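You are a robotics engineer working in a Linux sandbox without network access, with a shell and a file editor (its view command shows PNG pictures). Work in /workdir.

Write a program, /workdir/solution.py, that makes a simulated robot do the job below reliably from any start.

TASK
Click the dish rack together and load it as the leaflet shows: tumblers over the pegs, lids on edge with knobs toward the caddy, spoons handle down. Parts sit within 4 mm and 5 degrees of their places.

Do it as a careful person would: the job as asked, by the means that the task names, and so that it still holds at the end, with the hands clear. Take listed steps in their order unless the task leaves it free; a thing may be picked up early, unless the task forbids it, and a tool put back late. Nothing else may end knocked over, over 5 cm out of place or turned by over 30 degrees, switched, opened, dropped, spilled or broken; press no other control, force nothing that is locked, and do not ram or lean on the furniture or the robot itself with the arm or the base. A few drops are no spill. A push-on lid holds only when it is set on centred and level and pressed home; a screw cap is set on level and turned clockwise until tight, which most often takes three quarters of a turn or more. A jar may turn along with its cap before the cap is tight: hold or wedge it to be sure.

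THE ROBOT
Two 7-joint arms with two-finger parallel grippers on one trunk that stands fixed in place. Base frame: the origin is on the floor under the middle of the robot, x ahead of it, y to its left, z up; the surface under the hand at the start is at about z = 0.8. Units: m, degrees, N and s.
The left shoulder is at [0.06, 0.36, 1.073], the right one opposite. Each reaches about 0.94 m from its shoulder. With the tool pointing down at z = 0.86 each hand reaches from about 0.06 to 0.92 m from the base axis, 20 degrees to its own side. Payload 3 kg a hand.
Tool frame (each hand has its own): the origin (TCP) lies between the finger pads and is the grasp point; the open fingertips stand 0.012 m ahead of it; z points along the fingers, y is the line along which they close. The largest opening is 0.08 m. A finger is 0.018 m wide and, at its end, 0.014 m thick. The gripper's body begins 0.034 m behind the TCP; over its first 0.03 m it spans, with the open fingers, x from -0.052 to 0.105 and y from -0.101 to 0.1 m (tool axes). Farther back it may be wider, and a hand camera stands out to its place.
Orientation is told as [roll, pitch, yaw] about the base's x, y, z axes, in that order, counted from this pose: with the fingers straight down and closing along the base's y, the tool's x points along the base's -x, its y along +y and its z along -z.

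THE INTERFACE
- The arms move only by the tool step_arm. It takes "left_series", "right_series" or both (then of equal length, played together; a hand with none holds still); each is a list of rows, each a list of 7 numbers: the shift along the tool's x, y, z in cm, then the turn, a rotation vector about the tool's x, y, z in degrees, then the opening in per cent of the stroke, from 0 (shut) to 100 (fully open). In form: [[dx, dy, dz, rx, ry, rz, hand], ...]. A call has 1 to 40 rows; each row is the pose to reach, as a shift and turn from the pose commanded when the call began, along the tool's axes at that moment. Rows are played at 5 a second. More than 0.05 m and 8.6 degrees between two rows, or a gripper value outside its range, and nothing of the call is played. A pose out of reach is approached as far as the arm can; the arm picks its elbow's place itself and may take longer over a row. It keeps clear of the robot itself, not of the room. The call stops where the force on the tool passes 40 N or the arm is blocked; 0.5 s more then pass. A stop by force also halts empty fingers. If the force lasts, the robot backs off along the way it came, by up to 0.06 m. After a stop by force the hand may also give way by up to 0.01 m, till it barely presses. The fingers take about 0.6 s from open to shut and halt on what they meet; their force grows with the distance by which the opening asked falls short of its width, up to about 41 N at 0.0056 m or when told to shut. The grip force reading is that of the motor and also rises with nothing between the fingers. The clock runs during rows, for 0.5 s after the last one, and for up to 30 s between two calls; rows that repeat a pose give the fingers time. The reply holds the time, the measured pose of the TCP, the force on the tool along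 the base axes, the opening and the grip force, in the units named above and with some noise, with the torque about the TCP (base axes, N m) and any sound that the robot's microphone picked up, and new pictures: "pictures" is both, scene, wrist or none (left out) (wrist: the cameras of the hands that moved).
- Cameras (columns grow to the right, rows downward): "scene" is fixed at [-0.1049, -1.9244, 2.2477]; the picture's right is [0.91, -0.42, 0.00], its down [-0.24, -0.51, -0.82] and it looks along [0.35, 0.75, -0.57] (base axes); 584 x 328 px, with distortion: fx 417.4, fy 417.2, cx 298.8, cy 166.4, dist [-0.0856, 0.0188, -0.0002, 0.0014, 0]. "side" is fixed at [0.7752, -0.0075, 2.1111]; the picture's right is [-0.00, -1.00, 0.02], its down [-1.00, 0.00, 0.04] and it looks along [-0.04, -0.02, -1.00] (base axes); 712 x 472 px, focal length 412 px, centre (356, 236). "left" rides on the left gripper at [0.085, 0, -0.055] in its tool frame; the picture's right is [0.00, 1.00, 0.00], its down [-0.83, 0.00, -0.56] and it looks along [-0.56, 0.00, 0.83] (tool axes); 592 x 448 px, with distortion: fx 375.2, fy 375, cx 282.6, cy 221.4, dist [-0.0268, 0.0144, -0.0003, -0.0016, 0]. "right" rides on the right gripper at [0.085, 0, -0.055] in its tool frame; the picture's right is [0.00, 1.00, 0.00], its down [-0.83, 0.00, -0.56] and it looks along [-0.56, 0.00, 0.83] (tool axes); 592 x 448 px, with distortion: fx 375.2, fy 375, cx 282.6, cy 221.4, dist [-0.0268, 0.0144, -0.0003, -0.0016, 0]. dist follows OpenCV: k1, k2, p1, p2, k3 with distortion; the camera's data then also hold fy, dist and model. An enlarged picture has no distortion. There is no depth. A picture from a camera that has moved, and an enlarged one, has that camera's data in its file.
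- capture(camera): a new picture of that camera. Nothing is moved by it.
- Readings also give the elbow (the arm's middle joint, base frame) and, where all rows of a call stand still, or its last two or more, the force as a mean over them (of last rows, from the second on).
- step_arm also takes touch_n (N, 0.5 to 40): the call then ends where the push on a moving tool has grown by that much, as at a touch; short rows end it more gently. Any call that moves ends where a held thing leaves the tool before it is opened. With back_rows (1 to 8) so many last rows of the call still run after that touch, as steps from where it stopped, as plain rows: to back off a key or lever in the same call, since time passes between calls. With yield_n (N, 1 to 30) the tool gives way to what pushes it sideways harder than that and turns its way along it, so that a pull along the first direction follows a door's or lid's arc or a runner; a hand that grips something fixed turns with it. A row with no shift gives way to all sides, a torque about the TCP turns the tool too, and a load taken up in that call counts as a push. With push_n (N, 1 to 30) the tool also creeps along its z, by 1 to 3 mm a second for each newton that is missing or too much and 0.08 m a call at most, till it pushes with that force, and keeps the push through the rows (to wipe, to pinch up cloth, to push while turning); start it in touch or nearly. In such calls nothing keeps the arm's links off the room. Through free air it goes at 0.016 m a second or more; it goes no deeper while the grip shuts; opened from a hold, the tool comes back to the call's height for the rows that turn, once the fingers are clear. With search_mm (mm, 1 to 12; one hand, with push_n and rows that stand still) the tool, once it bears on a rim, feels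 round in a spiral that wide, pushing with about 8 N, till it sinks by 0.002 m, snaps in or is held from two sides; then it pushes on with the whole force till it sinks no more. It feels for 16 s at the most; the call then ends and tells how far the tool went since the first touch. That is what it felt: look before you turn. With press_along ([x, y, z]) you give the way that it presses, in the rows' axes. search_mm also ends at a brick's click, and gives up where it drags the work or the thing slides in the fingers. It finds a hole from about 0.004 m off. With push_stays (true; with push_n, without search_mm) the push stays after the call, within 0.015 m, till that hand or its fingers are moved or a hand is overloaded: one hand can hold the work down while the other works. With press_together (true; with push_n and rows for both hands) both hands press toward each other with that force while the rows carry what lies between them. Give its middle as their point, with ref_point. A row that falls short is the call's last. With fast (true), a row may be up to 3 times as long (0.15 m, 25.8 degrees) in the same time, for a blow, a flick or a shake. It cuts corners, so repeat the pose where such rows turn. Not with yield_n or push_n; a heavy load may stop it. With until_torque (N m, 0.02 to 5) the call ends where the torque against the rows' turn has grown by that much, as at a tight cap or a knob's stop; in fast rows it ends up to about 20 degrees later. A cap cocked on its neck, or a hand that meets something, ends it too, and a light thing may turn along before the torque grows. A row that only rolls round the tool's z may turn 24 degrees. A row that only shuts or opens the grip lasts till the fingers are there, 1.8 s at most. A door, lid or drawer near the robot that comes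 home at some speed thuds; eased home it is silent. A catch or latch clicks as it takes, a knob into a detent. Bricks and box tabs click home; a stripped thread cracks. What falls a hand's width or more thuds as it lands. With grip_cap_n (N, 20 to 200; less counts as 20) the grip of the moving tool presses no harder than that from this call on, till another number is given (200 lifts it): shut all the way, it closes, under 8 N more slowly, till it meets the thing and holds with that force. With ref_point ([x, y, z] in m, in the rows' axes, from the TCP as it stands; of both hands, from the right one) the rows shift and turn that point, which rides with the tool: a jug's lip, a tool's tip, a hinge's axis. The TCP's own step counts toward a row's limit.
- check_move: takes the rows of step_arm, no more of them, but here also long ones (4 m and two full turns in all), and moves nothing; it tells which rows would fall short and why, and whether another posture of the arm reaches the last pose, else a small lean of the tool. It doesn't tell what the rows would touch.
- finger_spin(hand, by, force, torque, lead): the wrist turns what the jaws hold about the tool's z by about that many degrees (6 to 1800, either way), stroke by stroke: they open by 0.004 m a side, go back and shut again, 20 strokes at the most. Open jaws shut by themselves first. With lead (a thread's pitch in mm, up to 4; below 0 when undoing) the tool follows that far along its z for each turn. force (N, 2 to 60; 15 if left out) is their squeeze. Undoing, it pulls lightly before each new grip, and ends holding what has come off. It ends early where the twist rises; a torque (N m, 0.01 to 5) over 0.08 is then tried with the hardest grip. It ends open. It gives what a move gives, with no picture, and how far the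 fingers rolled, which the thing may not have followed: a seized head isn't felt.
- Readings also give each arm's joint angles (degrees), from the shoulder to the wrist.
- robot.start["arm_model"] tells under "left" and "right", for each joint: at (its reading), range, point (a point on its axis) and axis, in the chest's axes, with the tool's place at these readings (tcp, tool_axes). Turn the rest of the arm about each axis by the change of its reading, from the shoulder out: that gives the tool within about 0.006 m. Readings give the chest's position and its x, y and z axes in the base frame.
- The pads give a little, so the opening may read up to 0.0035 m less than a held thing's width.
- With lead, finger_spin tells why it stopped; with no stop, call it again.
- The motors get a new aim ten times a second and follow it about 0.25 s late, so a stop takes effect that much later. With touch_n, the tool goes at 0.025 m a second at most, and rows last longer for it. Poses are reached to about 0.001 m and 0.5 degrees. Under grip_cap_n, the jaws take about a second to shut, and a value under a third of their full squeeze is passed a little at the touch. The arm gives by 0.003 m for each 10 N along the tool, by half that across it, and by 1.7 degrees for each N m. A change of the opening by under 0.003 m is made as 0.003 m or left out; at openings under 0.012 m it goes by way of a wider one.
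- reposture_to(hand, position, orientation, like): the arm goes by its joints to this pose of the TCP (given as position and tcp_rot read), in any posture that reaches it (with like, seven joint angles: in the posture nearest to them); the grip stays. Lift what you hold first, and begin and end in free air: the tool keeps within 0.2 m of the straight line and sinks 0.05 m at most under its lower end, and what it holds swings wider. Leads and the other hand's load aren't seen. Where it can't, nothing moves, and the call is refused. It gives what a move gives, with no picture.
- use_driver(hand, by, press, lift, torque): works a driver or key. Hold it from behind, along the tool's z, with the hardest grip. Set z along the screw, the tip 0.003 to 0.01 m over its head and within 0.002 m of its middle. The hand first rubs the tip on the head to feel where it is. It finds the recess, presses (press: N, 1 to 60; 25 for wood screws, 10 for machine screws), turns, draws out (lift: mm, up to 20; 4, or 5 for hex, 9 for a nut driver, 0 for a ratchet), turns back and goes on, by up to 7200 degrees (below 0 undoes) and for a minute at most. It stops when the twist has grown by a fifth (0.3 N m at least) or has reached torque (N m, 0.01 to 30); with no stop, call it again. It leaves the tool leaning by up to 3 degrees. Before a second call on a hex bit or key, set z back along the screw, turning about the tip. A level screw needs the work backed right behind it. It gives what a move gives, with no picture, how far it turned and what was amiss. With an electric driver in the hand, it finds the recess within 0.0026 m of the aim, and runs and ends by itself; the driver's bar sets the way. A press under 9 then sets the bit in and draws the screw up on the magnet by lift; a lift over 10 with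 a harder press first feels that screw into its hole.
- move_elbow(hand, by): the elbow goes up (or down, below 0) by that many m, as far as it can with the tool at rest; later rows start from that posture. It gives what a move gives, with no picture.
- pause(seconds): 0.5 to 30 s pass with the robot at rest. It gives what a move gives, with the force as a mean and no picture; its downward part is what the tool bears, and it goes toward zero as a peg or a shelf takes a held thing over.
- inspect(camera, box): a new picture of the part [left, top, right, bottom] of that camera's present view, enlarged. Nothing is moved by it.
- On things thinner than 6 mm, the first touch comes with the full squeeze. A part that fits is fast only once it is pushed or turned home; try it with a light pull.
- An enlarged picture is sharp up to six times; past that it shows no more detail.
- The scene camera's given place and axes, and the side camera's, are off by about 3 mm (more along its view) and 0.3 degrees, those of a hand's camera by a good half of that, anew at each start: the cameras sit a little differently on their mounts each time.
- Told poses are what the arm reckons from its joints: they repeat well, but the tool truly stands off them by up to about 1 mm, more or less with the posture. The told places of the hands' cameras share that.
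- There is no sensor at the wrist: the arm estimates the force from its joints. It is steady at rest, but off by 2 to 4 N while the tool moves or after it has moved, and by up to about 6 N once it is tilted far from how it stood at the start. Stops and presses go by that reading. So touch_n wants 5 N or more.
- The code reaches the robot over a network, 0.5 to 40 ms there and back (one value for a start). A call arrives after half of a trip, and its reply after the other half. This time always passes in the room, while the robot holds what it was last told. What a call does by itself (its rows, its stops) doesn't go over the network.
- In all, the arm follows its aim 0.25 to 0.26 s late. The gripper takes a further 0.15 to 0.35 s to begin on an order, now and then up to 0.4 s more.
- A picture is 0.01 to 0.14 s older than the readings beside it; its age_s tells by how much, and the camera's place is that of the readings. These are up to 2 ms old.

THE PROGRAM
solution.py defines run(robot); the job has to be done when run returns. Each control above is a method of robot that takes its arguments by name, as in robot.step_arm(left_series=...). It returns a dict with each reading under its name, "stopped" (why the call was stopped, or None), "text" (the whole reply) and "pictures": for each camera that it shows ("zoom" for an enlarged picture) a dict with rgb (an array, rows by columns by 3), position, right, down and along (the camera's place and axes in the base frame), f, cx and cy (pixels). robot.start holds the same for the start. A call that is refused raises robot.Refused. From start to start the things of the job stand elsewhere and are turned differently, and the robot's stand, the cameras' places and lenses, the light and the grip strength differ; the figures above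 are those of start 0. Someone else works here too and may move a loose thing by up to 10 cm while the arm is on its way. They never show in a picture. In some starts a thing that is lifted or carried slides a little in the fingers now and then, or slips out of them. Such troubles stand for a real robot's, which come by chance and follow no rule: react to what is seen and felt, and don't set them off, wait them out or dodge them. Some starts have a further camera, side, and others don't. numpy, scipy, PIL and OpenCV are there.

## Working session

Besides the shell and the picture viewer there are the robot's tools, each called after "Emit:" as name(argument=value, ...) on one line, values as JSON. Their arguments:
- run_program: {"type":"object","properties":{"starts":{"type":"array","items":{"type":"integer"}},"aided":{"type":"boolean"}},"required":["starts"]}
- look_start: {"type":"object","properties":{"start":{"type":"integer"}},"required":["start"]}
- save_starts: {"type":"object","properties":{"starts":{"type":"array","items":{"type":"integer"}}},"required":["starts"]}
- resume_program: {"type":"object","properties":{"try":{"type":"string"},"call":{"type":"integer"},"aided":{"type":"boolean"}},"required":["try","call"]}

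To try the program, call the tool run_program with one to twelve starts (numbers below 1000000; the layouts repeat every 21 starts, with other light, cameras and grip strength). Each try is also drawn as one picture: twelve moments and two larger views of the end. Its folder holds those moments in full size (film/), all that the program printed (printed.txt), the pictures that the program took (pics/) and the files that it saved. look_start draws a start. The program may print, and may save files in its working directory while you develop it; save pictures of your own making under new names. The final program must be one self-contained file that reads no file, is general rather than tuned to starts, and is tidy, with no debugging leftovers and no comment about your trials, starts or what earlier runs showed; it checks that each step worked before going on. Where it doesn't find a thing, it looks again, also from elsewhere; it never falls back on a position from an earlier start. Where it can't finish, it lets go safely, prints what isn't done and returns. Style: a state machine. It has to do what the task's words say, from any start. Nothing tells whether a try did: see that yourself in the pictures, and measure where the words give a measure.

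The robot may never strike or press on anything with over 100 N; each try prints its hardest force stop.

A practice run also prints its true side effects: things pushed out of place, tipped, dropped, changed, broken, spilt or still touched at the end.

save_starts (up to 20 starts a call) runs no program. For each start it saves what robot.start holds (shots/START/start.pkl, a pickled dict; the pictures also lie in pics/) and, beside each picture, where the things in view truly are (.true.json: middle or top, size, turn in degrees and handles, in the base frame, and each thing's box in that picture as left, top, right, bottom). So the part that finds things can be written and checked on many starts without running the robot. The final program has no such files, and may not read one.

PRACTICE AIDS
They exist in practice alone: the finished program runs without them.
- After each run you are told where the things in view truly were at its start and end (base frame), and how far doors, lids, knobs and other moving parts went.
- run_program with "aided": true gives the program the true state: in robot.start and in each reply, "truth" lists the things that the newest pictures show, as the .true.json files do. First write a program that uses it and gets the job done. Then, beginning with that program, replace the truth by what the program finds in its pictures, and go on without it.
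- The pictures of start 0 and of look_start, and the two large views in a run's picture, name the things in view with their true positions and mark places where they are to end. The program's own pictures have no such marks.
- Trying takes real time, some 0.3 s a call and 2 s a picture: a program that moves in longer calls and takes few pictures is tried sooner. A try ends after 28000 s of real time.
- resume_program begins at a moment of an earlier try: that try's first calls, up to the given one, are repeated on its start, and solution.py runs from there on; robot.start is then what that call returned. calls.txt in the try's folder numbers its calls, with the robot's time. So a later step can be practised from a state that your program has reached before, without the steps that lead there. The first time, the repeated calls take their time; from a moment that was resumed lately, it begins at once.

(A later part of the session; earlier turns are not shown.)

```bash
cd /workdir && cat src/20_vision.py
```

```text
# ---------------------------------------------------------------- pictures

GLOBE = unit([p for p in itertools.product(range(-2, 3), repeat=3) if any(p)])
LYING_SLACK = (0.01, 0.01, 0.0005, 0.3, 0.3, 4)
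VIEW_SLACK = (0.0004, 0.0004, 0.0004, 0.06, 0.06, 0.06)
OTHER_ARM_SLACK = (0.0015, 0.0015, 0.001, 0.2, 0.2, 0.2)


class View:
    """A picture of a hand camera, with the balls of the robot that may stand in it."""

    def __init__(self, picture, arm, balls):
        self.rgb = np.ascontiguousarray(picture["rgb"])
        self.height, self.width = self.rgb.shape[:2]
        self.focal = np.array([picture["f"], picture.get("fy", picture["f"])], float)
        self.centre = np.array([picture["cx"], picture["cy"]], float) - 0.5
        self.dist = np.array(picture.get("dist", np.zeros(5)), float)
        self.told = np.eye(4)
        axes = np.column_stack([picture[k] for k in ("right", "down", "along")])
        self.told[:3, :3] = Rotation.from_matrix(axes).as_matrix()
        self.told[:3, 3] = picture["position"]
        self.arm = arm
        self.robot_depth = np.full((self.height, self.width), np.inf, np.float32)
        centres, radii = self.local(balls[0]), balls[1] + 0.003
        for k in np.argsort(-centres[:, 2]):
            if centres[k, 2] > 0:
                self.fill(self.robot_depth, centres[k] + radii[k] * GLOBE, centres[k, 2])

    @property
    def T(self):
        return self.told @ self.arm.mount

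    def local(self, points):
        return carry(inv(self.T), points)

    def pixels(self, local):
        depth = np.maximum(local[..., 2], 0.005)
        x, y = local[..., 0] / depth, local[..., 1] / depth
        k1, k2, p1, p2, k3 = self.dist
        r = np.minimum(x * x + y * y, 1.5)
        near = r < 1.5
        bent = np.stack([x * k + near * (2 * p1 * x * y + p2 * (r + 2 * x * x)),
                         y * k + near * (p1 * (r + 2 * y * y) + 2 * p2 * x * y)], -1)
        return bent * self.focal + self.centre

    def project(self, points):
        return self.pixels(self.local(points))

    def fill(self, image, local, value):
        corners = cv2.convexHull(np.round(np.clip(self.pixels(local), -2e4, 2e4) * 8).astype(np.int32))
        cv2.fillConvexPoly(image, corners, float(value), shift=3)

    def lookup(self, image, uv):
        u, v = np.moveaxis(np.round(np.clip(uv, 0, (self.width - 1, self.height - 1))).astype(int), -1, 0)
        return image[v, u]

    def sees(self, points, things=()):
        """Which points are in the picture and hidden neither by the robot nor by these things."""
        local = self.local(points)
        uv = self.pixels(local)
        seen = (local[..., 2] > 0.02) & (uv > 3).all(-1) & (uv < (self.width - 4, self.height - 4)).all(-1)
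        seen &= self.lookup(self.robot_depth, uv) > local[..., 2]
        for thing in things:
            seen[seen] = ~thing.hides(self.T[:3, 3], points[seen])
        return seen

    def layer(self, mix):
        """The picture, smoothed a little, as a mix of its colours or, with no mix, in colour."""
        rgb = cv2.GaussianBlur(self.rgb.astype(np.float32) / 255, (0, 0), 0.7)
        return rgb if mix is None else rgb @ np.array(mix, np.float32)

    def tones(self):
        """Lightness, blueness and redness of each pixel against the bare table, as log ratios."""
        log = np.log(cv2.GaussianBlur(self.rgb.astype(np.float32), (0, 0), 1.0) + 6)
        return log @ np.array([(1 / 3, -1, 1), (1 / 3, 0, -1), (1 / 3, 1, 0)], np.float32) - self.arm.table_tone


def sample(image, uv):
    uv = uv.astype(np.float32)
    return cv2.remap(image, uv[..., 0], uv[..., 1], cv2.INTER_LINEAR, borderMode=cv2.BORDER_REPLICATE)


def outline(view, pieces, T, others, spacing=3.0):
    """Visible points on the outer contour of the pieces: their place on the thing and their normal in the picture."""
    points, normals = [np.zeros((0, 3))], [np.zeros((0, 2))]
    covered = np.zeros((view.height, view.width), np.uint8)
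    eye = inv(view.T) @ T
    for piece in pieces:
        local = carry(eye, piece)
        uv = view.pixels(local)
        if local[:, 2].min() < 0.01 or (uv.max(0) < 0).any() or (uv.min(0) > (view.width, view.height)).any():
            continue
        view.fill(covered, local, 1)
        a = cv2.convexHull(uv.astype(np.float32), returnPoints=False).ravel()
        b = np.roll(a, -1)
        edges = uv[b] - uv[a]
        lengths = norm(edges, axis=1) + 1e-9
        ends = np.cumsum(lengths)
        marks = np.arange(spacing / 2, min(ends[-1], 2e4), spacing)
        k = np.searchsorted(ends, marks)
        share = (1 - (ends[k] - marks) / lengths[k])[:, None]
        za, zb = local[a[k], 2:], local[b[k], 2:]
        share = share * za / (share * za + (1 - share) * zb)
        points.append(piece[a[k]] * (1 - share) + piece[b[k]] * share)
        normal = np.c_[edges[k, 1], -edges[k, 0]] / lengths[k, None]
        normals.append(normal * np.sign(((uv[a[k]] - uv.mean(0)) * normal).sum(1))[:, None])
    points, normals = np.vstack(points), np.vstack(normals)
    beside = view.pixels(carry(eye, points)) + 2.0 * normals
    outer = np.flatnonzero(view.lookup(covered, beside) == 0)
    outer = outer[np.unique(np.floor(beside[outer] / (0.8 * spacing)) @ (1, 1e5), return_index=True)[1]]
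    outer = outer[view.sees(carry(T, points[outer]), others)]
    return points[outer], normals[outer]


def edge_offsets(image, uv, normals, reach):
    """How far along each normal the picture's edge lies, and how strong it is."""
    steps = np.arange(-reach - 1.5, reach + 1.6, 0.5)
    tangents = normals[:, ::-1] * (1, -1)
    line = uv[:, None] + steps[None, :, None] * normals[:, None]
    profile = sum(sample(image, line + side * tangents[:, None]) for side in (-1.3, 0, 1.3)) / 3
    fall = profile[:, :-4] - profile[:, 4:]
    fall = norm(fall, axis=-1) / 1.4 if fall.ndim == 3 else fall
    steps = steps[2:-2]
    peak = (fall[:, 1:-1] >= fall[:, :-2]) & (fall[:, 1:-1] > fall[:, 2:])
    k = 1 + np.argmax(peak * fall[:, 1:-1] * np.exp(-0.5 * (steps[1:-1] / reach) ** 2), axis=1)
    rows = np.arange(len(k))
    before, here, after = fall[rows, k - 1], fall[rows, k], fall[rows, k + 1]
    offset = steps[k] + np.clip(0.25 * (after - before) / np.maximum(2 * here - before - after, 1e-6), -0.5, 0.5)
    return offset, np.maximum(here, 0) * peak[rows, k - 1]


@dataclass
class Guess:
    """Things that, as one body, may be off by slack (m and degrees) along and about the axes of a frame."""
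    things: list
    slack: tuple
    frame: np.ndarray = None

    def __post_init__(self):
        if self.frame is None:
            self.frame = pose(*self.things[0].middle)

    def move(self, step):
        return self.frame @ twist(step) @ inv(self.frame)


@dataclass
class Match:
    """The move that fits, the share of the contour that the pictures bear out, and the contour points in view."""
    move: np.ndarray
    support: float
    points: int


def fit(views, guesses, others=(), exact=None, reach=0.006):
    """Find how the guessed things must move for their marks to lie on the edges in the pictures.

    Every view but the exact one may be a little off as a whole, the more so if it is the other arm's.
    """
    movers = guesses + [Guess([], (0,) * 6 if view is exact else VIEW_SLACK if exact is None or view.arm is exact.arm
                              else OTHER_ARM_SLACK, guesses[0].frame) for view in views]
    others = [other for other in others if all(other not in guess.things for guess in guesses)]
    sigma = np.concatenate([np.r_[mover.slack[:3], np.radians(mover.slack[3:])] for mover in movers]) + 1e-7
    offset = np.zeros((len(movers), 6))
    layer = functools.cache(View.layer)
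    for reach in reach / 2 ** np.arange(round(math.log2(reach / 0.0004))):
        moves = [np.array([mover.move(now + step) for step in 1e-5 * np.eye(7, 6, -1)])
                 for mover, now in zip(movers, offset)]
        parts = [(g, thing.T, Thing(thing.kind, moves[g][0] @ thing.T))
                 for g, guess in enumerate(guesses) for thing in guess.things]
        rows, facts, swelling = [], [], []
        for (g, guessed, thing), (v, view) in itertools.product(parts, enumerate(views, len(guesses))):
            screens = others + thing.screens + [other for _, _, other in parts if other is not thing]
            T = moves[v][0] @ thing.T
            for pieces, stuff in thing.kind.marks:
                points, normals = outline(view, pieces, T, screens)
                if len(points) < 6:
                    continue
                local = view.local(carry(T, points))
                uv, zoom = view.pixels(local), view.focal[0] / np.median(local[:, 2])
                span = float(np.clip(reach * zoom, 2.5, 20))
                miss, strength = edge_offsets(layer(view, stuff.edge), uv, normals, span)
                row = np.zeros((len(miss), len(movers), 6))
                for k, nudged in ((g, moves[v][0] @ moves[g][1:] @ guessed), (v, moves[v][1:] @ thing.T)):
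                    row[:, k] = ((view.project(carry(nudged, points)) - uv) * normals).sum(2).T * 1e5
                rows.append(row.reshape(len(miss), -1))
                facts.append(np.broadcast_arrays(miss, np.clip(strength / 0.04 - 0.3, 0, 1), span / 3.5, g))
                swelling.append(0.2 + 0.0002 * zoom)
        if not rows:
            return [Match(np.eye(4), 0.0, 0) for _ in guesses]
        miss, weight, scale, owner = np.hstack(facts)
        J = np.c_[np.vstack(rows), np.repeat(np.eye(len(rows)), [len(row) for row in rows], 0)]
        stiffness = np.r_[sigma, swelling] ** -2
        pull = stiffness * np.r_[offset.ravel(), np.zeros(len(rows))]
        step = np.zeros(J.shape[1])
        for _ in range(8):
            w = 0.1 * weight / (scale ** 2 + (miss - J @ step) ** 2)
            step = np.linalg.solve(J.T * w @ J + np.diag(stiffness), J.T * w @ miss - pull)
        offset = offset + step[:offset.size].reshape(-1, 6)
    borne = weight * (np.abs(miss - J @ step) < 1.4 * scale)
    return [Match(guess.move(offset[g]), borne[owner == g].sum() / max((owner == g).sum(), 1), int((owner == g).sum()))
            for g, guess in enumerate(guesses)]


# ---------------------------------------------------------------- the table seen from above

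class Plan:
    """A grid over the table, in which pictures are redrawn as if seen from straight above."""

    def __init__(self, grain, low=(0.36, -0.92), high=(1.2, 0.66)):
        self.grain, self.low = grain, np.array(low)
        self.xy = np.stack(np.meshgrid(*(np.arange(a, b, grain) for a, b in zip(low, high)), indexing="ij"), -1)

    def locate(self, view, height):
        """The pixels of the grid's points at a height, and which of them the view sees steeply enough."""
        points = np.dstack([self.xy, np.full(self.xy.shape[:2], TABLE + height)])
        seen = view.T[2, 3] - TABLE > 0.6 * norm(points - view.T[:3, 3], axis=-1)
        uv = np.zeros(self.xy.shape, np.float32)
        uv[seen] = view.project(points[seen])
        seen[seen] = view.sees(points[seen])
        return uv, seen

    def redraw(self, view, image):
        uv, seen = self.locate(view, 0.0)
        return sample(image, uv), seen


def grain_matches(plan, first, second):
    """Places where a patch of the table's grain lies in two redrawn pictures."""
    (a, seen_a), (b, seen_b) = first, second
    both = cv2.erode((seen_a & seen_b).astype(np.uint8), np.ones((37, 37)), borderValue=0)
    pairs = []
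    for i, j in np.argwhere(both[::28, ::28]) * 28:
        score = cv2.matchTemplate(b[i - 18:i + 19, j - 18:j + 19], a[i - 11:i + 12, j - 11:j + 12],
                                  cv2.TM_CCOEFF_NORMED)
        u, v = np.unravel_index(score.argmax(), score.shape)
        if score[u, v] > 0.75 and 0 < u < 14 and 0 < v < 14:
            peak = score[u - 1:u + 2, v - 1:v + 2]
            slope = np.array([peak[2, 1] - peak[0, 1], peak[1, 2] - peak[1, 0]]) / 2
            skew = (peak[0, 2] + peak[2, 0] - peak[0, 0] - peak[2, 2]) / 4
            bend = np.array([[2 * peak[1, 1] - peak[0, 1] - peak[2, 1], skew],
                             [skew, 2 * peak[1, 1] - peak[1, 0] - peak[1, 2]]])
            if np.linalg.eigvalsh(bend)[0] > 0.04:
                pairs.append((plan.xy[i, j], plan.xy[i, j] + plan.grain * (np.linalg.solve(bend, slope) + (u - 7, v - 7))))
    return np.array(pairs).reshape(-1, 2, 2)


def calibrate(views, arms):
    """Correct the cameras' mounts so that all pictures agree on where the table's grain lies."""
    plan = Plan(0.0012)
    drawn = [plan.redraw(view, view.layer(BLACK.edge)) for view in views]
    unknowns = 6 * (len(arms) + len(views))
    rows, misses = [np.zeros((0, unknowns))], [np.zeros(0)]
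    for a, b in itertools.combinations(range(len(views)), 2):
        pairs = grain_matches(plan, drawn[a], drawn[b])
        J = np.zeros((len(pairs), 2, unknowns))
        for k, spots, sign in ((a, pairs[:, 0], 1), (b, pairs[:, 1], -1)):
            rays = views[k].local(np.c_[spots, np.full(len(spots), TABLE)])
            for n, step in enumerate(1e-5 * np.eye(6)):
                T = views[k].T @ twist(step)
                along = rays @ T[:3, :3].T
                moved = T[:2, 3] + along[:, :2] * (TABLE - T[2, 3]) / along[:, 2:]
                for first in (arms.index(views[k].arm), len(arms) + k):
                    J[:, :, 6 * first + n] += sign * (moved - spots) * 1e5
        rows.append(J.reshape(-1, unknowns))
        misses.append((pairs[:, 1] - pairs[:, 0]).ravel())
    J, miss = np.vstack(rows), np.concatenate(misses)
    sigma = np.r_[np.tile(np.repeat([0.0018, 0.003], 3), len(arms)), np.tile(np.repeat([0.0003, 0.0004], 3), len(views))]
    fix = np.zeros(unknowns)
    for scale in np.geomspace(0.003, 0.0003, 10):
        w = 0.3 * scale ** 2 / (scale ** 2 + (miss - J @ fix) ** 2) ** 2
        fix = np.linalg.solve(J.T * w @ J + np.diag(sigma ** -2), J.T * w @ miss)
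    for k, arm in enumerate(arms):
        arm.mount = arm.mount @ twist(fix[6 * k:6 * k + 6])


def balance(views, arms):
    """Take each camera's colour of the bare table, which is the commonest warm tone on it."""
    plan = Plan(0.008, (0.44, -0.65), (0.95, 0.48))
    for arm in arms:
        drawn = [plan.redraw(view, view.tones()) for view in views if view.arm is arm]
        tones = np.vstack([tone[seen] for tone, seen in drawn])
        warm = np.abs(tones[:, 1] - np.percentile(tones[:, 1], 22)) < 0.12
        arm.table_tone = arm.table_tone + np.median(tones[warm], 0)


# ---------------------------------------------------------------- finding things

LEVEL = 0.008


@functools.cache
def probes(kind, rest):
    """For each coloured mark of a thing in one of its rests: points just inside it and points beside it."""
    rng, found = np.random.default_rng(0), []
    for pieces, stuff in kind.marks:
        if stuff.ranges:
            solid = Solid([carry(kind.rests[rest].T, piece) for piece in pieces], 1.0)
            points = rng.uniform(solid.low - (0.012, 0.012, 0), solid.high + (0.012, 0.012, 0), (12000, 3))
            gap = solid.distance(points, 0.02)
            inside, outside = (gap < -0.001) & (gap > -0.008), (gap > 0.005) & (gap < 0.011)
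            found.append((stuff, points[inside][:100], points[outside][:100]))
    return found


class Scan:
    """Pictures of a part of the table, searched for things by the stuff that they are made of."""

    def __init__(self, views, known=(), low=(0.38, -0.85), high=(1.12, 0.62)):
        self.views, self.known = views, []
        self.plan = Plan(0.005, np.subtract(low, 0.3), np.add(high, 0.3))
        self.tones = [view.tones() for view in views]
        self.levels = {}
        for thing in known:
            self.explain(thing)

    def explain(self, thing):
        """Blank the pixels that a known thing accounts for."""
        self.known.append(thing)
        for (view, tones), (pieces, stuff) in itertools.product(zip(self.views, self.tones), thing.kind.marks):
            covered = np.zeros(tones.shape[:2], np.uint8)
            for piece in pieces:
                local = view.local(carry(thing.T, piece))
                if local[:, 2].min() > 0.01:
                    view.fill(covered, local, 1)
            covered = cv2.dilate(covered, np.ones((5, 5))) > 0
            if stuff.ranges:
                covered[covered] = stuff.likeness(tones[covered]) > 0.2
            tones[covered] = -99

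    def share(self, stuff, level):
        """How much the points at one height look like the stuff: on average, and in the view that shows it least."""
        if level not in self.levels:
            drawn = [self.plan.locate(view, level * LEVEL) for view in self.views]
            self.levels[level] = [(np.flatnonzero(seen), uv[seen]) for uv, seen in drawn]
        shape = self.plan.xy.shape[:2]
        total, count, least = np.zeros((3, shape[0] * shape[1]), np.float32) + np.float32([[0], [0.4], [1]])
        for view, tones, (cells, uv) in zip(self.views, self.tones, self.levels[level]):
            like = stuff.likeness(view.lookup(tones, uv))
            total[cells] += like
            count[cells] += 1
            least[cells] = np.minimum(least[cells], like)
        least[count < 1] = 0.3
        return (total / count).reshape(shape), least.reshape(shape)

    def candidates(self, kind, rest):
        """Scores and poses at which the colours fit a thing in one of its rests."""
        share = functools.cache(self.share)
        rows, columns = np.subtract(self.plan.xy.shape[:2], 120)
        best, turns = np.zeros((2, rows, columns), np.float32)
        for yaw in kind.rests[rest].yaws:
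            score = np.ones((rows, columns), np.float32)
            for stuff, *sides in probes(kind, rest):
                inside, outside = sums = np.zeros((2, rows, columns), np.float32)
                for side, points in enumerate(sides):
                    cells = np.round(carry(pose(z=0.002, rz=yaw), points) / (self.plan.grain, self.plan.grain, LEVEL))
                    for i, j, level in np.clip(cells, -60, 60).astype(int) + (60, 60, 0):
                        sums[side] += share(stuff, level)[side][i:i + rows, j:j + columns]
                    sums[side] /= len(points)
                score *= inside * np.maximum(1 - outside, 0) ** 0.25
            turns[score > best] = yaw
            best = np.maximum(best, score)
        best **= 1 / len(probes(kind, rest))
        return [(best[i, j], pose(*self.plan.xy[i + 60, j + 60], TABLE, rz=turns[i, j]) @ kind.rests[rest].T)
                for i, j in np.argwhere((best == cv2.dilate(best, np.ones((7, 7)))) & (best > 0.25))]

    def floor(self, T):
        """The height of the mat if the pose lies over it."""
        spots = [carry(inv(thing.T), T[:3, 3]) * (1, 1, 0) for thing in self.known if thing.kind is MAT]
        return 0.004 if any(MAT.solid.distance(spot[None], 0.01)[0] < 0.0001 for spot in spots) else 0.0

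    def find(self, kind, count):
        """Up to count further things of a kind whose colours and contours the pictures bear out."""
        candidates = [pair for rest in range(len(kind.rests)) for pair in self.candidates(kind, rest)]
        fitted, found = [], []
        for score, T in sorted(candidates, key=lambda pair: -pair[0])[:count + 5]:
            thing = Thing(kind, raised(T, self.floor(T)))
            for _ in range(3):
                match, = fit(self.views, [Guess([thing], LYING_SLACK)], self.known, reach=0.016)
                before, thing.T = thing.T, match.move @ thing.T
                if apart(before, thing.T)[0] < 0.008:
                    break
            fitted.append((match.support, score, thing))
        for support, score, thing in sorted(fitted, key=lambda entry: -entry[0] - 1.5 * entry[1]):
            if len(found) < count and support > kind.proof and not any(thing.doubles(other) for other in self.known):
                found.append(thing)
                self.explain(thing)
        return found

    def find_mat(self):
        """The mat, as the rectangle round the largest blue patch."""
        _, patches, stats, _ = cv2.connectedComponentsWithStats((self.share(BLUE, 0)[0] > 0.45).astype(np.uint8))
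        if stats[1:, cv2.CC_STAT_AREA].max(initial=0) * self.plan.grain ** 2 > 0.05:
            patch = self.plan.xy[patches == 1 + stats[1:, cv2.CC_STAT_AREA].argmax()]
            middle, _, turn = cv2.minAreaRect(patch.astype(np.float32))
            self.explain(Thing(MAT, pose(*middle, TABLE, rz=wrap(turn, 90))))
```

```bash
cd /workdir && cat src/30_kin.py src/40_arm.py
```

```text
# ---------------------------------------------------------------- arm model

def balls(radius, xs, ys, zs):
    return np.array([(x, y, z, radius) for x in xs for y in ys for z in zs], float) / 1000


FINGER = np.vstack([balls(5, (-4, 4), (5, 9), (7, -1, -9)), balls(10, (0,), (12,), (-18,)),
                    balls(12, (0,), (14,), (-28,))])
PALM = np.vstack([balls(21, (0,), range(-80, 81, 20), (-55, -84)), balls(8, (-12, 12), range(-92, 93, 23), (-42,)),
                  balls(13, (-40,), (-6, 6), (-55, -68)), balls(21, (93,), (0,), (-64,)),
                  balls(15, (70,), (0,), (-78,)), balls(15, (46,), (0,), (-88,)),
                  balls(46, (0,), (0,), (-130, -165, -210, -250)), balls(28, (0,), (62,), (-130,)),
                  balls(28, (-15,), (-65,), (-125,))])
CAMERA = pose(0.085, 0, -0.055, ry=-34.2) @ pose(rz=90)
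HAND = np.vstack([FINGER, FINGER * (1, -1, 1, 1), PALM])
SPREAD = np.outer(np.repeat([0.5, -0.5, 0], [len(FINGER), len(FINGER), len(PALM)]), (0, 1, 0))


def hand_balls(T, opening):
    """Centres and radii of balls that fill the gripper, its camera and the wrist."""
    return carry(T, HAND[:, :3] + SPREAD * np.asarray(opening)[..., None, None]), HAND[:, 3]


class Chain:
    """Kinematics of one arm, for many postures at once."""

    def __init__(self, model, chest):
        self.at = np.array(model["at"], float)
        self.low, self.high = np.array(model["range"], float).T
        self.points = carry(chest, model["point"])
        self.axes = unit(np.array(model["axis"]) @ chest[:3, :3].T)
        self.tcp = np.eye(4)
        self.tcp[:3, :3] = Rotation.from_matrix(np.array(model["tool_axes"]).T).as_matrix()
        self.tcp[:3, 3] = model["tcp"]
        self.tcp = chest @ self.tcp
        self.cross = np.array([np.cross(np.eye(3), axis) for axis in self.axes])
        self.shoulder = self.points[0]

    def forward(self, q):
        """Tool poses, and the point and axis of every joint."""
        turn = np.radians(np.atleast_2d(q) - self.at)
        R, p = np.tile(np.eye(3), (len(turn), 1, 1)), np.zeros((len(turn), 3))
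        points, axes = np.empty((len(turn), 7, 3)), np.empty((len(turn), 7, 3))
        for j, K in enumerate(self.cross):
            points[:, j], axes[:, j] = R @ self.points[j] + p, R @ self.axes[j]
            a = turn[:, j, None, None]
            R = R @ (np.eye(3) + np.sin(a) * K + (1 - np.cos(a)) * (K @ K))
            p = points[:, j] - R @ self.points[j]
        T = np.tile(np.eye(4), (len(turn), 1, 1))
        T[:, :3, :3], T[:, :3, 3] = R @ self.tcp[:3, :3], R @ self.tcp[:3, 3] + p
        return T, points, axes

    def link_balls(self, q):
        _, p, a = self.forward(q)
        forearm = a[:, 4] * ((p[:, 3] - p[:, 4]) * a[:, 4]).sum(1, keepdims=True)
        centres = [p[:, 1] + share * (p[:, 2] - p[:, 1]) for share in (0.3, 0.65, 1.0)]
        for side in (-0.055, 0.055):
            centres += [p[:, 3] + side * a[:, 3]] + [p[:, 4] + side * a[:, 5] + share * forearm for share in (0, 0.18)]
        centres += [p[:, 4] + share * forearm for share in (0, 0.36, 0.54, 0.72, 0.9)]
        return np.stack(centres, 1), np.full(len(centres), 0.072)

    def linearise(self, targets, q):
        T, points, axes = self.forward(q)
        turn = Rotation.from_matrix(targets[:, :3, :3] @ T[:, :3, :3].swapaxes(1, 2)).as_rotvec()
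        error = np.c_[targets[:, :3, 3] - T[:, :3, 3], 0.25 * turn]
        return error, np.concatenate([np.cross(axes, T[:, None, :3, 3] - points), 0.25 * axes], 2)

    def awkward(self, q):
        """The cost of nearing joint limits or a dropped elbow, and its slope."""
        over, under = np.exp((q - self.high) / 14), np.exp((self.low - q) / 14)
        weight = np.array([0, 0, 0.6, 0, 0.15, 0, 0]) / 90 ** 2
        return (3 * (over + under) + weight * q * q).sum(1), 3 * (over - under) / 14 + 2 * weight * q

    def solve(self, targets, q, steps=5, relax=0):
        """Postures for the tool poses, going on from q, and their costs (infinite where they fail)."""
        for step in range(steps + relax):
            error, J = self.linearise(targets, q)
            error *= 0.1 / np.maximum(norm(error, axis=1, keepdims=True), 0.1)
            drift = np.clip(-15 * self.awkward(q)[1], -0.15, 0.15) * (step < relax)
            error -= (drift[:, None] @ J)[:, 0]
            damping = (3e-3 if step < relax / 2 else 2e-5) * np.eye(6)
            move = (J @ np.linalg.solve(J.swapaxes(1, 2) @ J + damping, error[..., None]))[..., 0] + drift
            q = np.clip(q + np.degrees(np.clip(move, -0.5, 0.5)), self.low + 4, self.high - 4)
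        error, J = self.linearise(targets, q)
        agility = np.sqrt(np.abs(np.linalg.eigvalsh(J.swapaxes(1, 2) @ J)[:, 0]))
        cost = self.awkward(q)[0] + (0.03 / (agility + 1e-6)) ** 2
        return q, np.where((norm(error, axis=1) < 5e-4) & (agility > 0.02), cost, np.inf)

    def postures(self, targets):
        """Several solutions for each tool pose, as arrays over poses and seeds."""
        seeds = np.array([(0, 20, elbow, 100, -elbow, 70, roll) for elbow in (-35, 35) for roll in (-150, -45, 60)],
                         float)
        q = np.tile(seeds, (len(targets), 1, 1))
        wrist = targets[:, :3, 3] - 0.2 * targets[:, :3, 2] - self.shoulder
        q[..., 0] = self.axes[0, 2] * np.degrees(np.arctan2(wrist[:, 1:2], wrist[:, :1])) - 0.8 * seeds[:, 2]
        q, cost = self.solve(np.repeat(targets, len(seeds), 0), q.reshape(-1, 7), relax=24)
        return q.reshape(len(targets), -1, 7), cost.reshape(len(targets), -1)


# ---------------------------------------------------------------- planning and moving

class Cell:
    """The robot, its latest readings and what is known to stand on the table."""

    def __init__(self, robot):
        self.robot = robot
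        self.reading = robot.start
        self.things = []
        self.arms = [Arm(self, side) for side in ("left", "right")]

    def call(self, control, **arguments):
        self.reading = getattr(self.robot, control)(**arguments)
        for arm in self.arms:
            if arm.load:
                arm.load.T = arm.T @ arm.held
        return self.reading

    def gaps(self, centres, radii, skip=(), floor=True):
        """The smallest gap to the room and its things, for each set of balls."""
        gap = np.minimum(LEFT_WALL - centres[..., 1], BACK_WALL - centres[..., 0])
        if floor:
            gap = np.minimum(gap, centres[..., 2] - TABLE)
        within = np.max(radii) + 0.04
        low, high = centres.reshape(-1, 3).min(0) - within, centres.reshape(-1, 3).max(0) + within
        for thing in self.things:
            corners = carry(thing.T, thing.kind.solid.corners)
            if thing not in skip and (corners.max(0) > low).all() and (corners.min(0) < high).all():
                gap = np.minimum(gap, thing.kind.solid.distance(carry(inv(thing.T), centres), within))
        return np.minimum((gap - radii).min(-1), 0.04)

    def touching(self, thing):
        skin = carry(thing.T, thing.kind.solid.skin)
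        return [other for other in self.things if other.kind.solid.distance(carry(inv(other.T), skin), 0.01).min() < 0.004]

    def room(self, thing, places):
        """How far the thing would stay from all else and from the table's edge, standing at each place."""
        skin = carry(places, thing.kind.solid.skin)
        edge = np.minimum(skin[..., 0] - TABLE_FRONT, TABLE_LEFT - skin[..., 1]).min(-1)
        return np.minimum(self.gaps(skin, 0.0, [thing], floor=False), edge)


@dataclass
class Visit:
    """The straight way of the empty hand from a grip to its hover, and the hover postures without and with load."""
    way: np.ndarray
    q_empty: np.ndarray
    q_loaded: np.ndarray


class Arm:
    def __init__(self, cell, side):
        start = cell.robot.start
        chest = pose(*start["chest position"])
        chest[:3, :3] = np.array(start["chest axes"]).T
        self.cell, self.side = cell, side
        self.chain = Chain(start["arm_model"][side], chest)
        self.home = np.array([-24 if side == "left" else -40, -45, 0, 135, 0, 80, 0], float)
        self.opening = 0.08
        self.load, self.held = None, None
        self.mount, self.table_tone = np.eye(4), np.zeros(3, np.float32)

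    def read(self, name):
        return np.array(self.cell.reading[f"{self.side}_{name}"], float)

    @property
    def T(self):
        return pose(*self.read("position"), *self.read("tcp_rot")) @ pose(ry=180)

    @property
    def q(self):
        return self.read("joint angles")

    @property
    def width(self):
        return float(self.read("grip_width"))

    @property
    def other(self):
        return next(arm for arm in self.cell.arms if arm is not self)

    def body(self, q):
        """Balls that fill the arm in these postures."""
        hand, links = hand_balls(self.chain.forward(q)[0], self.width), self.chain.link_balls(q)
        return np.concatenate([hand[0], links[0]], 1), np.r_[hand[1], links[1]]

    def gaps(self, q):
        """How far the arm and its load stay from everything, the other arm included, in each posture."""
        centres, radii = self.body(q)
        if self.load:
            skin = carry(self.chain.forward(q)[0] @ self.held, self.load.kind.solid.skin)
            centres, radii = np.concatenate([centres, skin], 1), np.r_[radii, np.zeros(skin.shape[1])]
        theirs, sizes = (part[..., 2 * len(FINGER)::2, :] if part.ndim == 3 else part[2 * len(FINGER)::2]
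                         for part in self.other.body(self.other.q))
        between = cdist(centres.reshape(-1, 3), theirs[0]) - sizes
        between = (between.min(1).reshape(len(centres), -1) - radii).min(1) - 0.02
        return np.minimum(self.cell.gaps(centres, radii, skip=[self.load]), between)

    # -- choosing grips

    def visits(self, thing, grips, places):
        """Costs and visits for every grip at every place of the thing, which may rub on what it touches there."""
        cell, solid, lift = self.cell, thing.kind.solid, thing.kind.lift
        touching = cell.touching(Thing(thing.kind, places[0]))
        shape = (len(grips), len(places))
        places = np.tile(places, (len(grips), 1, 1))
        contact = places @ np.repeat([grip.T for grip in grips], shape[1], 0)
        opening, width = np.repeat([(grip.opening, grip.width) for grip in grips], shape[1], 0).T
        cost = np.full(len(contact), np.inf)
        found = np.full(len(contact), None)
        wrist = contact[:, :3, 3] - 0.21 * contact[:, :3, 2]
        live = np.flatnonzero((norm(wrist - self.chain.shoulder, axis=1) < 0.82) & (contact[:, 2, 2] < 0.1))

        def hand_gap(way):
            gap = np.full(len(live), np.inf)
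            for share in (0, 0.15, 0.35, 0.65, 1):
                centres, radii = hand_balls(shifted(contact[live], share * way), opening[live])
                own = solid.distance(carry(inv(places[live]), centres), 0.06) - radii
                gap = np.minimum(gap, np.where(own.min(1) > 0, cell.gaps(centres, radii, [thing]), -1))
            return gap

        if len(live):
            ways = thing.kind.hover * np.stack([np.tile((0, 0, 1), (len(live), 1)), -contact[live, :3, 2]])
            gaps = np.stack([hand_gap(way) for way in ways])
            pick = (gaps[1] > gaps[0] + 0.001).astype(int), np.arange(len(live))
            clear = gaps[pick] > 0.001
            live, way, gap = live[clear], ways[pick][clear], gaps[pick][clear]
        if len(live):
            q, costs = self.chain.postures(contact[live])
            links = cell.gaps(*self.chain.link_balls(q.reshape(-1, 7)), [thing]).reshape(costs.shape)
            costs = costs + np.where(links > 0.005, np.exp(-links / 0.015), np.inf)
            q, total, ends = q[np.arange(len(q)), costs.argmin(1)], costs.min(1), []
            for offset in (way, np.array([0, 0, lift])):
                end = q
                for share in (0.5, 1):
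                    end, extra = self.chain.solve(shifted(contact[live], share * offset), end)
                    total = total + 0.15 * extra
                ends.append(end)
            for share in (0.2, 0.6, 1):
                gap = np.minimum(gap, cell.gaps(*hand_balls(raised(contact[live], share * lift), width[live]), [thing]))
                skin = carry(raised(places[live], share * lift), solid.skin)
                total[cell.gaps(skin, 0.0, [thing, *touching], floor=False) < 0.001] = np.inf
            cost[live] = total + np.where(gap > 0.001, 3 * np.exp(-gap / 0.005), np.inf)
            for k, n in enumerate(live):
                found[n] = Visit(way[k], ends[0][k], ends[1][k])
        return cost.reshape(shape), found.reshape(shape)

    def fits(self, T):
        """Whether the hand has room at a nearby pose, and reaches it."""
        room = self.cell.gaps(*hand_balls(T[None], self.width), [self.load])[0]
        return room > -0.002 and np.isfinite(self.chain.solve(T[None], self.q[None], steps=10)[1][0])

    # -- moving

    def passable(self, a, b, margin):
        share = np.linspace(0, 1, int(np.abs(b - a).max() / 2.5) + 4)[:, None]
        q = a + share * (b - a)
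        tcp = self.chain.forward(q)[0][:, :3, 3]
        straight = tcp[0] + share * (tcp[-1] - tcp[0])
        if norm(tcp - straight, axis=1).max() > 0.16 or tcp[:, 2].min() < straight[:, 2].min() - 0.04:
            return False
        gaps = self.gaps(q)
        away = norm(np.stack([q - a, q - b]), axis=2)
        return (gaps >= np.minimum(margin, (gaps[[0, -1], None] - 0.002 + 0.0005 * away).min(0))).all()

    def route(self, goal, barred):
        """Postures to pass on the way to the goal, by a lazy search; a load is kept low and over the table."""
        start = self.q
        if not barred and not self.load and self.passable(start, goal, 0.025):
            return [goal]
        share, height = np.array(list(itertools.product(np.linspace(0, 1, 6), np.arange(0, 0.27, 0.044)))).T[..., None]
        between = start + share * (goal - start)
        T = self.chain.forward(between)[0]
        T[:, :3, 3] = (1 - share) * T[0, :3, 3] + share * T[-7, :3, 3] + height * (0, 0, 1)
        between = self.chain.solve(T, between, steps=10)[0]
        rng = np.random.default_rng(len(barred))
        scattered = rng.dirichlet(np.ones(3), 40) @ np.array([between[4], between[-3], self.home])
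        nodes = np.clip([start, goal, *between[height[:, 0] + share[:, 0] % 1 > 0], *rng.normal(scattered, 12)],
                        self.chain.low + 4, self.chain.high - 4)
        nodes = nodes[(self.gaps(nodes) > 0.012) | (np.arange(len(nodes)) < 2)]
        tcp = self.chain.forward(nodes)[0][:, :3, 3]
        risk = 4000 * (tcp[:, 2] - TABLE + 3 * np.maximum(0.5 - tcp[:, 0], 0)) ** 2 * bool(self.load)
        for margin in (0.025, 0.008):
            length = cdist(nodes, nodes) + 30 + (risk + risk[:, None]) * cdist(tcp, tcp)
            for a, b in barred:
                length[np.ix_(norm(nodes - a, axis=1) < 3, norm(nodes - b, axis=1) < 3)] = 0
            checked = set()
            for _ in range(250):
                before = dijkstra(length, indices=0, return_predecessors=True)[1]
                path = [1]
                while path[0] > 0:
                    path.insert(0, before[path[0]])
                if path[0] < 0:
                    break
                legs = [leg for leg in zip(path, path[1:]) if leg not in checked]
                blocked = next((leg for leg in legs if not self.passable(*nodes[list(leg)], margin)), None)
                if blocked is None:
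                    return list(nodes[path[1:]])
                checked.update(legs[:legs.index(blocked)])
                length[blocked] = 0
        raise Trouble(f"the {self.side} arm finds no free way")

    def travel(self, goal):
        """Go to a posture through free air."""
        if self.gaps(goal)[0] < 0:
            raise Trouble(f"there is no room for the {self.side} arm")
        barred = []
        while np.abs(self.q - goal).max() > 0.5:
            if len(barred) > 5:
                raise Trouble(f"the {self.side} arm refuses every way")
            for q in self.route(goal, barred):
                T = self.chain.forward(q)[0][0]
                try:
                    reply = self.cell.call("reposture_to", hand=self.side, position=T[:3, 3].tolist(),
                                           orientation=roll_pitch_yaw(T), like=q.tolist())
                except self.cell.robot.Refused:
                    barred.append((self.q, q))
                    break
                if reply["stopped"]:
                    raise Trouble(f"the {self.side} arm was stopped: {reply['stopped']}")
            else:
                return

    def step(self, step, pace=0.04, hold=0, **options):
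        """Move by a six-vector in the tool's axes from the commanded pose."""
        count = math.ceil(max(norm(step[:3]) / pace, norm(step[3:]) / (3 * pace), 1e-3))
        count = min(count, 40 - hold)
        rows = [[*(100 * step[:3] * share), *np.degrees(step[3:] * share), 1250 * self.opening]
                for share in np.minimum(np.arange(1, count + hold + 1) / count, 1)]
        options.setdefault("pictures", "none")
        return self.cell.call("step_arm", **{f"{self.side}_series": np.array(rows).tolist()}, **options)

    def line(self, target, **options):
        return self.step(untwist(inv(self.T) @ target), **options)

    def nudge(self, offset, **options):
        return self.step(np.r_[np.asarray(offset) @ self.T[:3, :3], 0, 0, 0], **options)

    def back_out(self, distance):
        """If the hand is close to something, draw it up or, where that is freer and it is empty, back."""
        if self.gaps(self.q)[0] < 0.015:
            ways = distance * np.array([(0, 0, 1)] + ([] if self.load else [-self.T[:3, 2]]))
            room = [self.cell.gaps(*hand_balls(shifted(np.array([self.T] * 4), np.outer((0.1, 0.3, 0.6, 1), way)),
                                               self.width)).min() for way in ways]
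            self.nudge(ways[np.argmax(room)], pace=0.02)

    def set_jaws(self, opening, **options):
        self.opening = opening
        return self.step(np.zeros(6), **options)

    # -- looking

    def look(self):
        picture = self.cell.robot.capture(camera=self.side)["pictures"][self.side]
        own, theirs = hand_balls(self.T, self.width), self.other.body(self.other.q)
        fingers = 2 * len(FINGER)
        return View(picture, self, (np.vstack([own[0][:fingers], theirs[0][0]]), np.r_[own[1][:fingers], theirs[1]]))

    def sight(self, eyes, points):
        """For each eye, the share of the points that are hidden neither by this arm nor by a thing."""
        centres, radii = self.body(self.q)
        shares = []
        for eye in eyes:
            rays, balls = points - eye, centres[0] - eye
            nearest = np.clip(rays @ balls.T / (rays * rays).sum(1, keepdims=True), 0, 1)[..., None] * rays[:, None]
            seen = (norm(nearest - balls, axis=2) > radii).all(1)
            for thing in self.cell.things:
                seen[seen] = ~thing.hides(eye, points[seen])
            shares.append(seen.mean())
        return np.array(shares)

    def viewpoint(self, target, stances):
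        """The best posture to look at a point from; stances are (distance, azimuth, elevation, roll, handicap)."""
        cameras = np.array([pose(*target, ry=90 + elevation, rz=azimuth) @ pose(z=-distance, rz=90 + roll)
                            for distance, azimuth, elevation, roll, _ in stances])
        q, cost = self.chain.postures(cameras @ inv(CAMERA))
        cost = (cost + np.array(stances)[:, 4:] + np.abs(q - self.q).max(-1) / 400).ravel()
        for k in np.argsort(cost)[:np.isfinite(cost).sum()]:
            if self.gaps(q.reshape(-1, 7)[k])[0] > 0.02:
                return q.reshape(-1, 7)[k]
        return None
```

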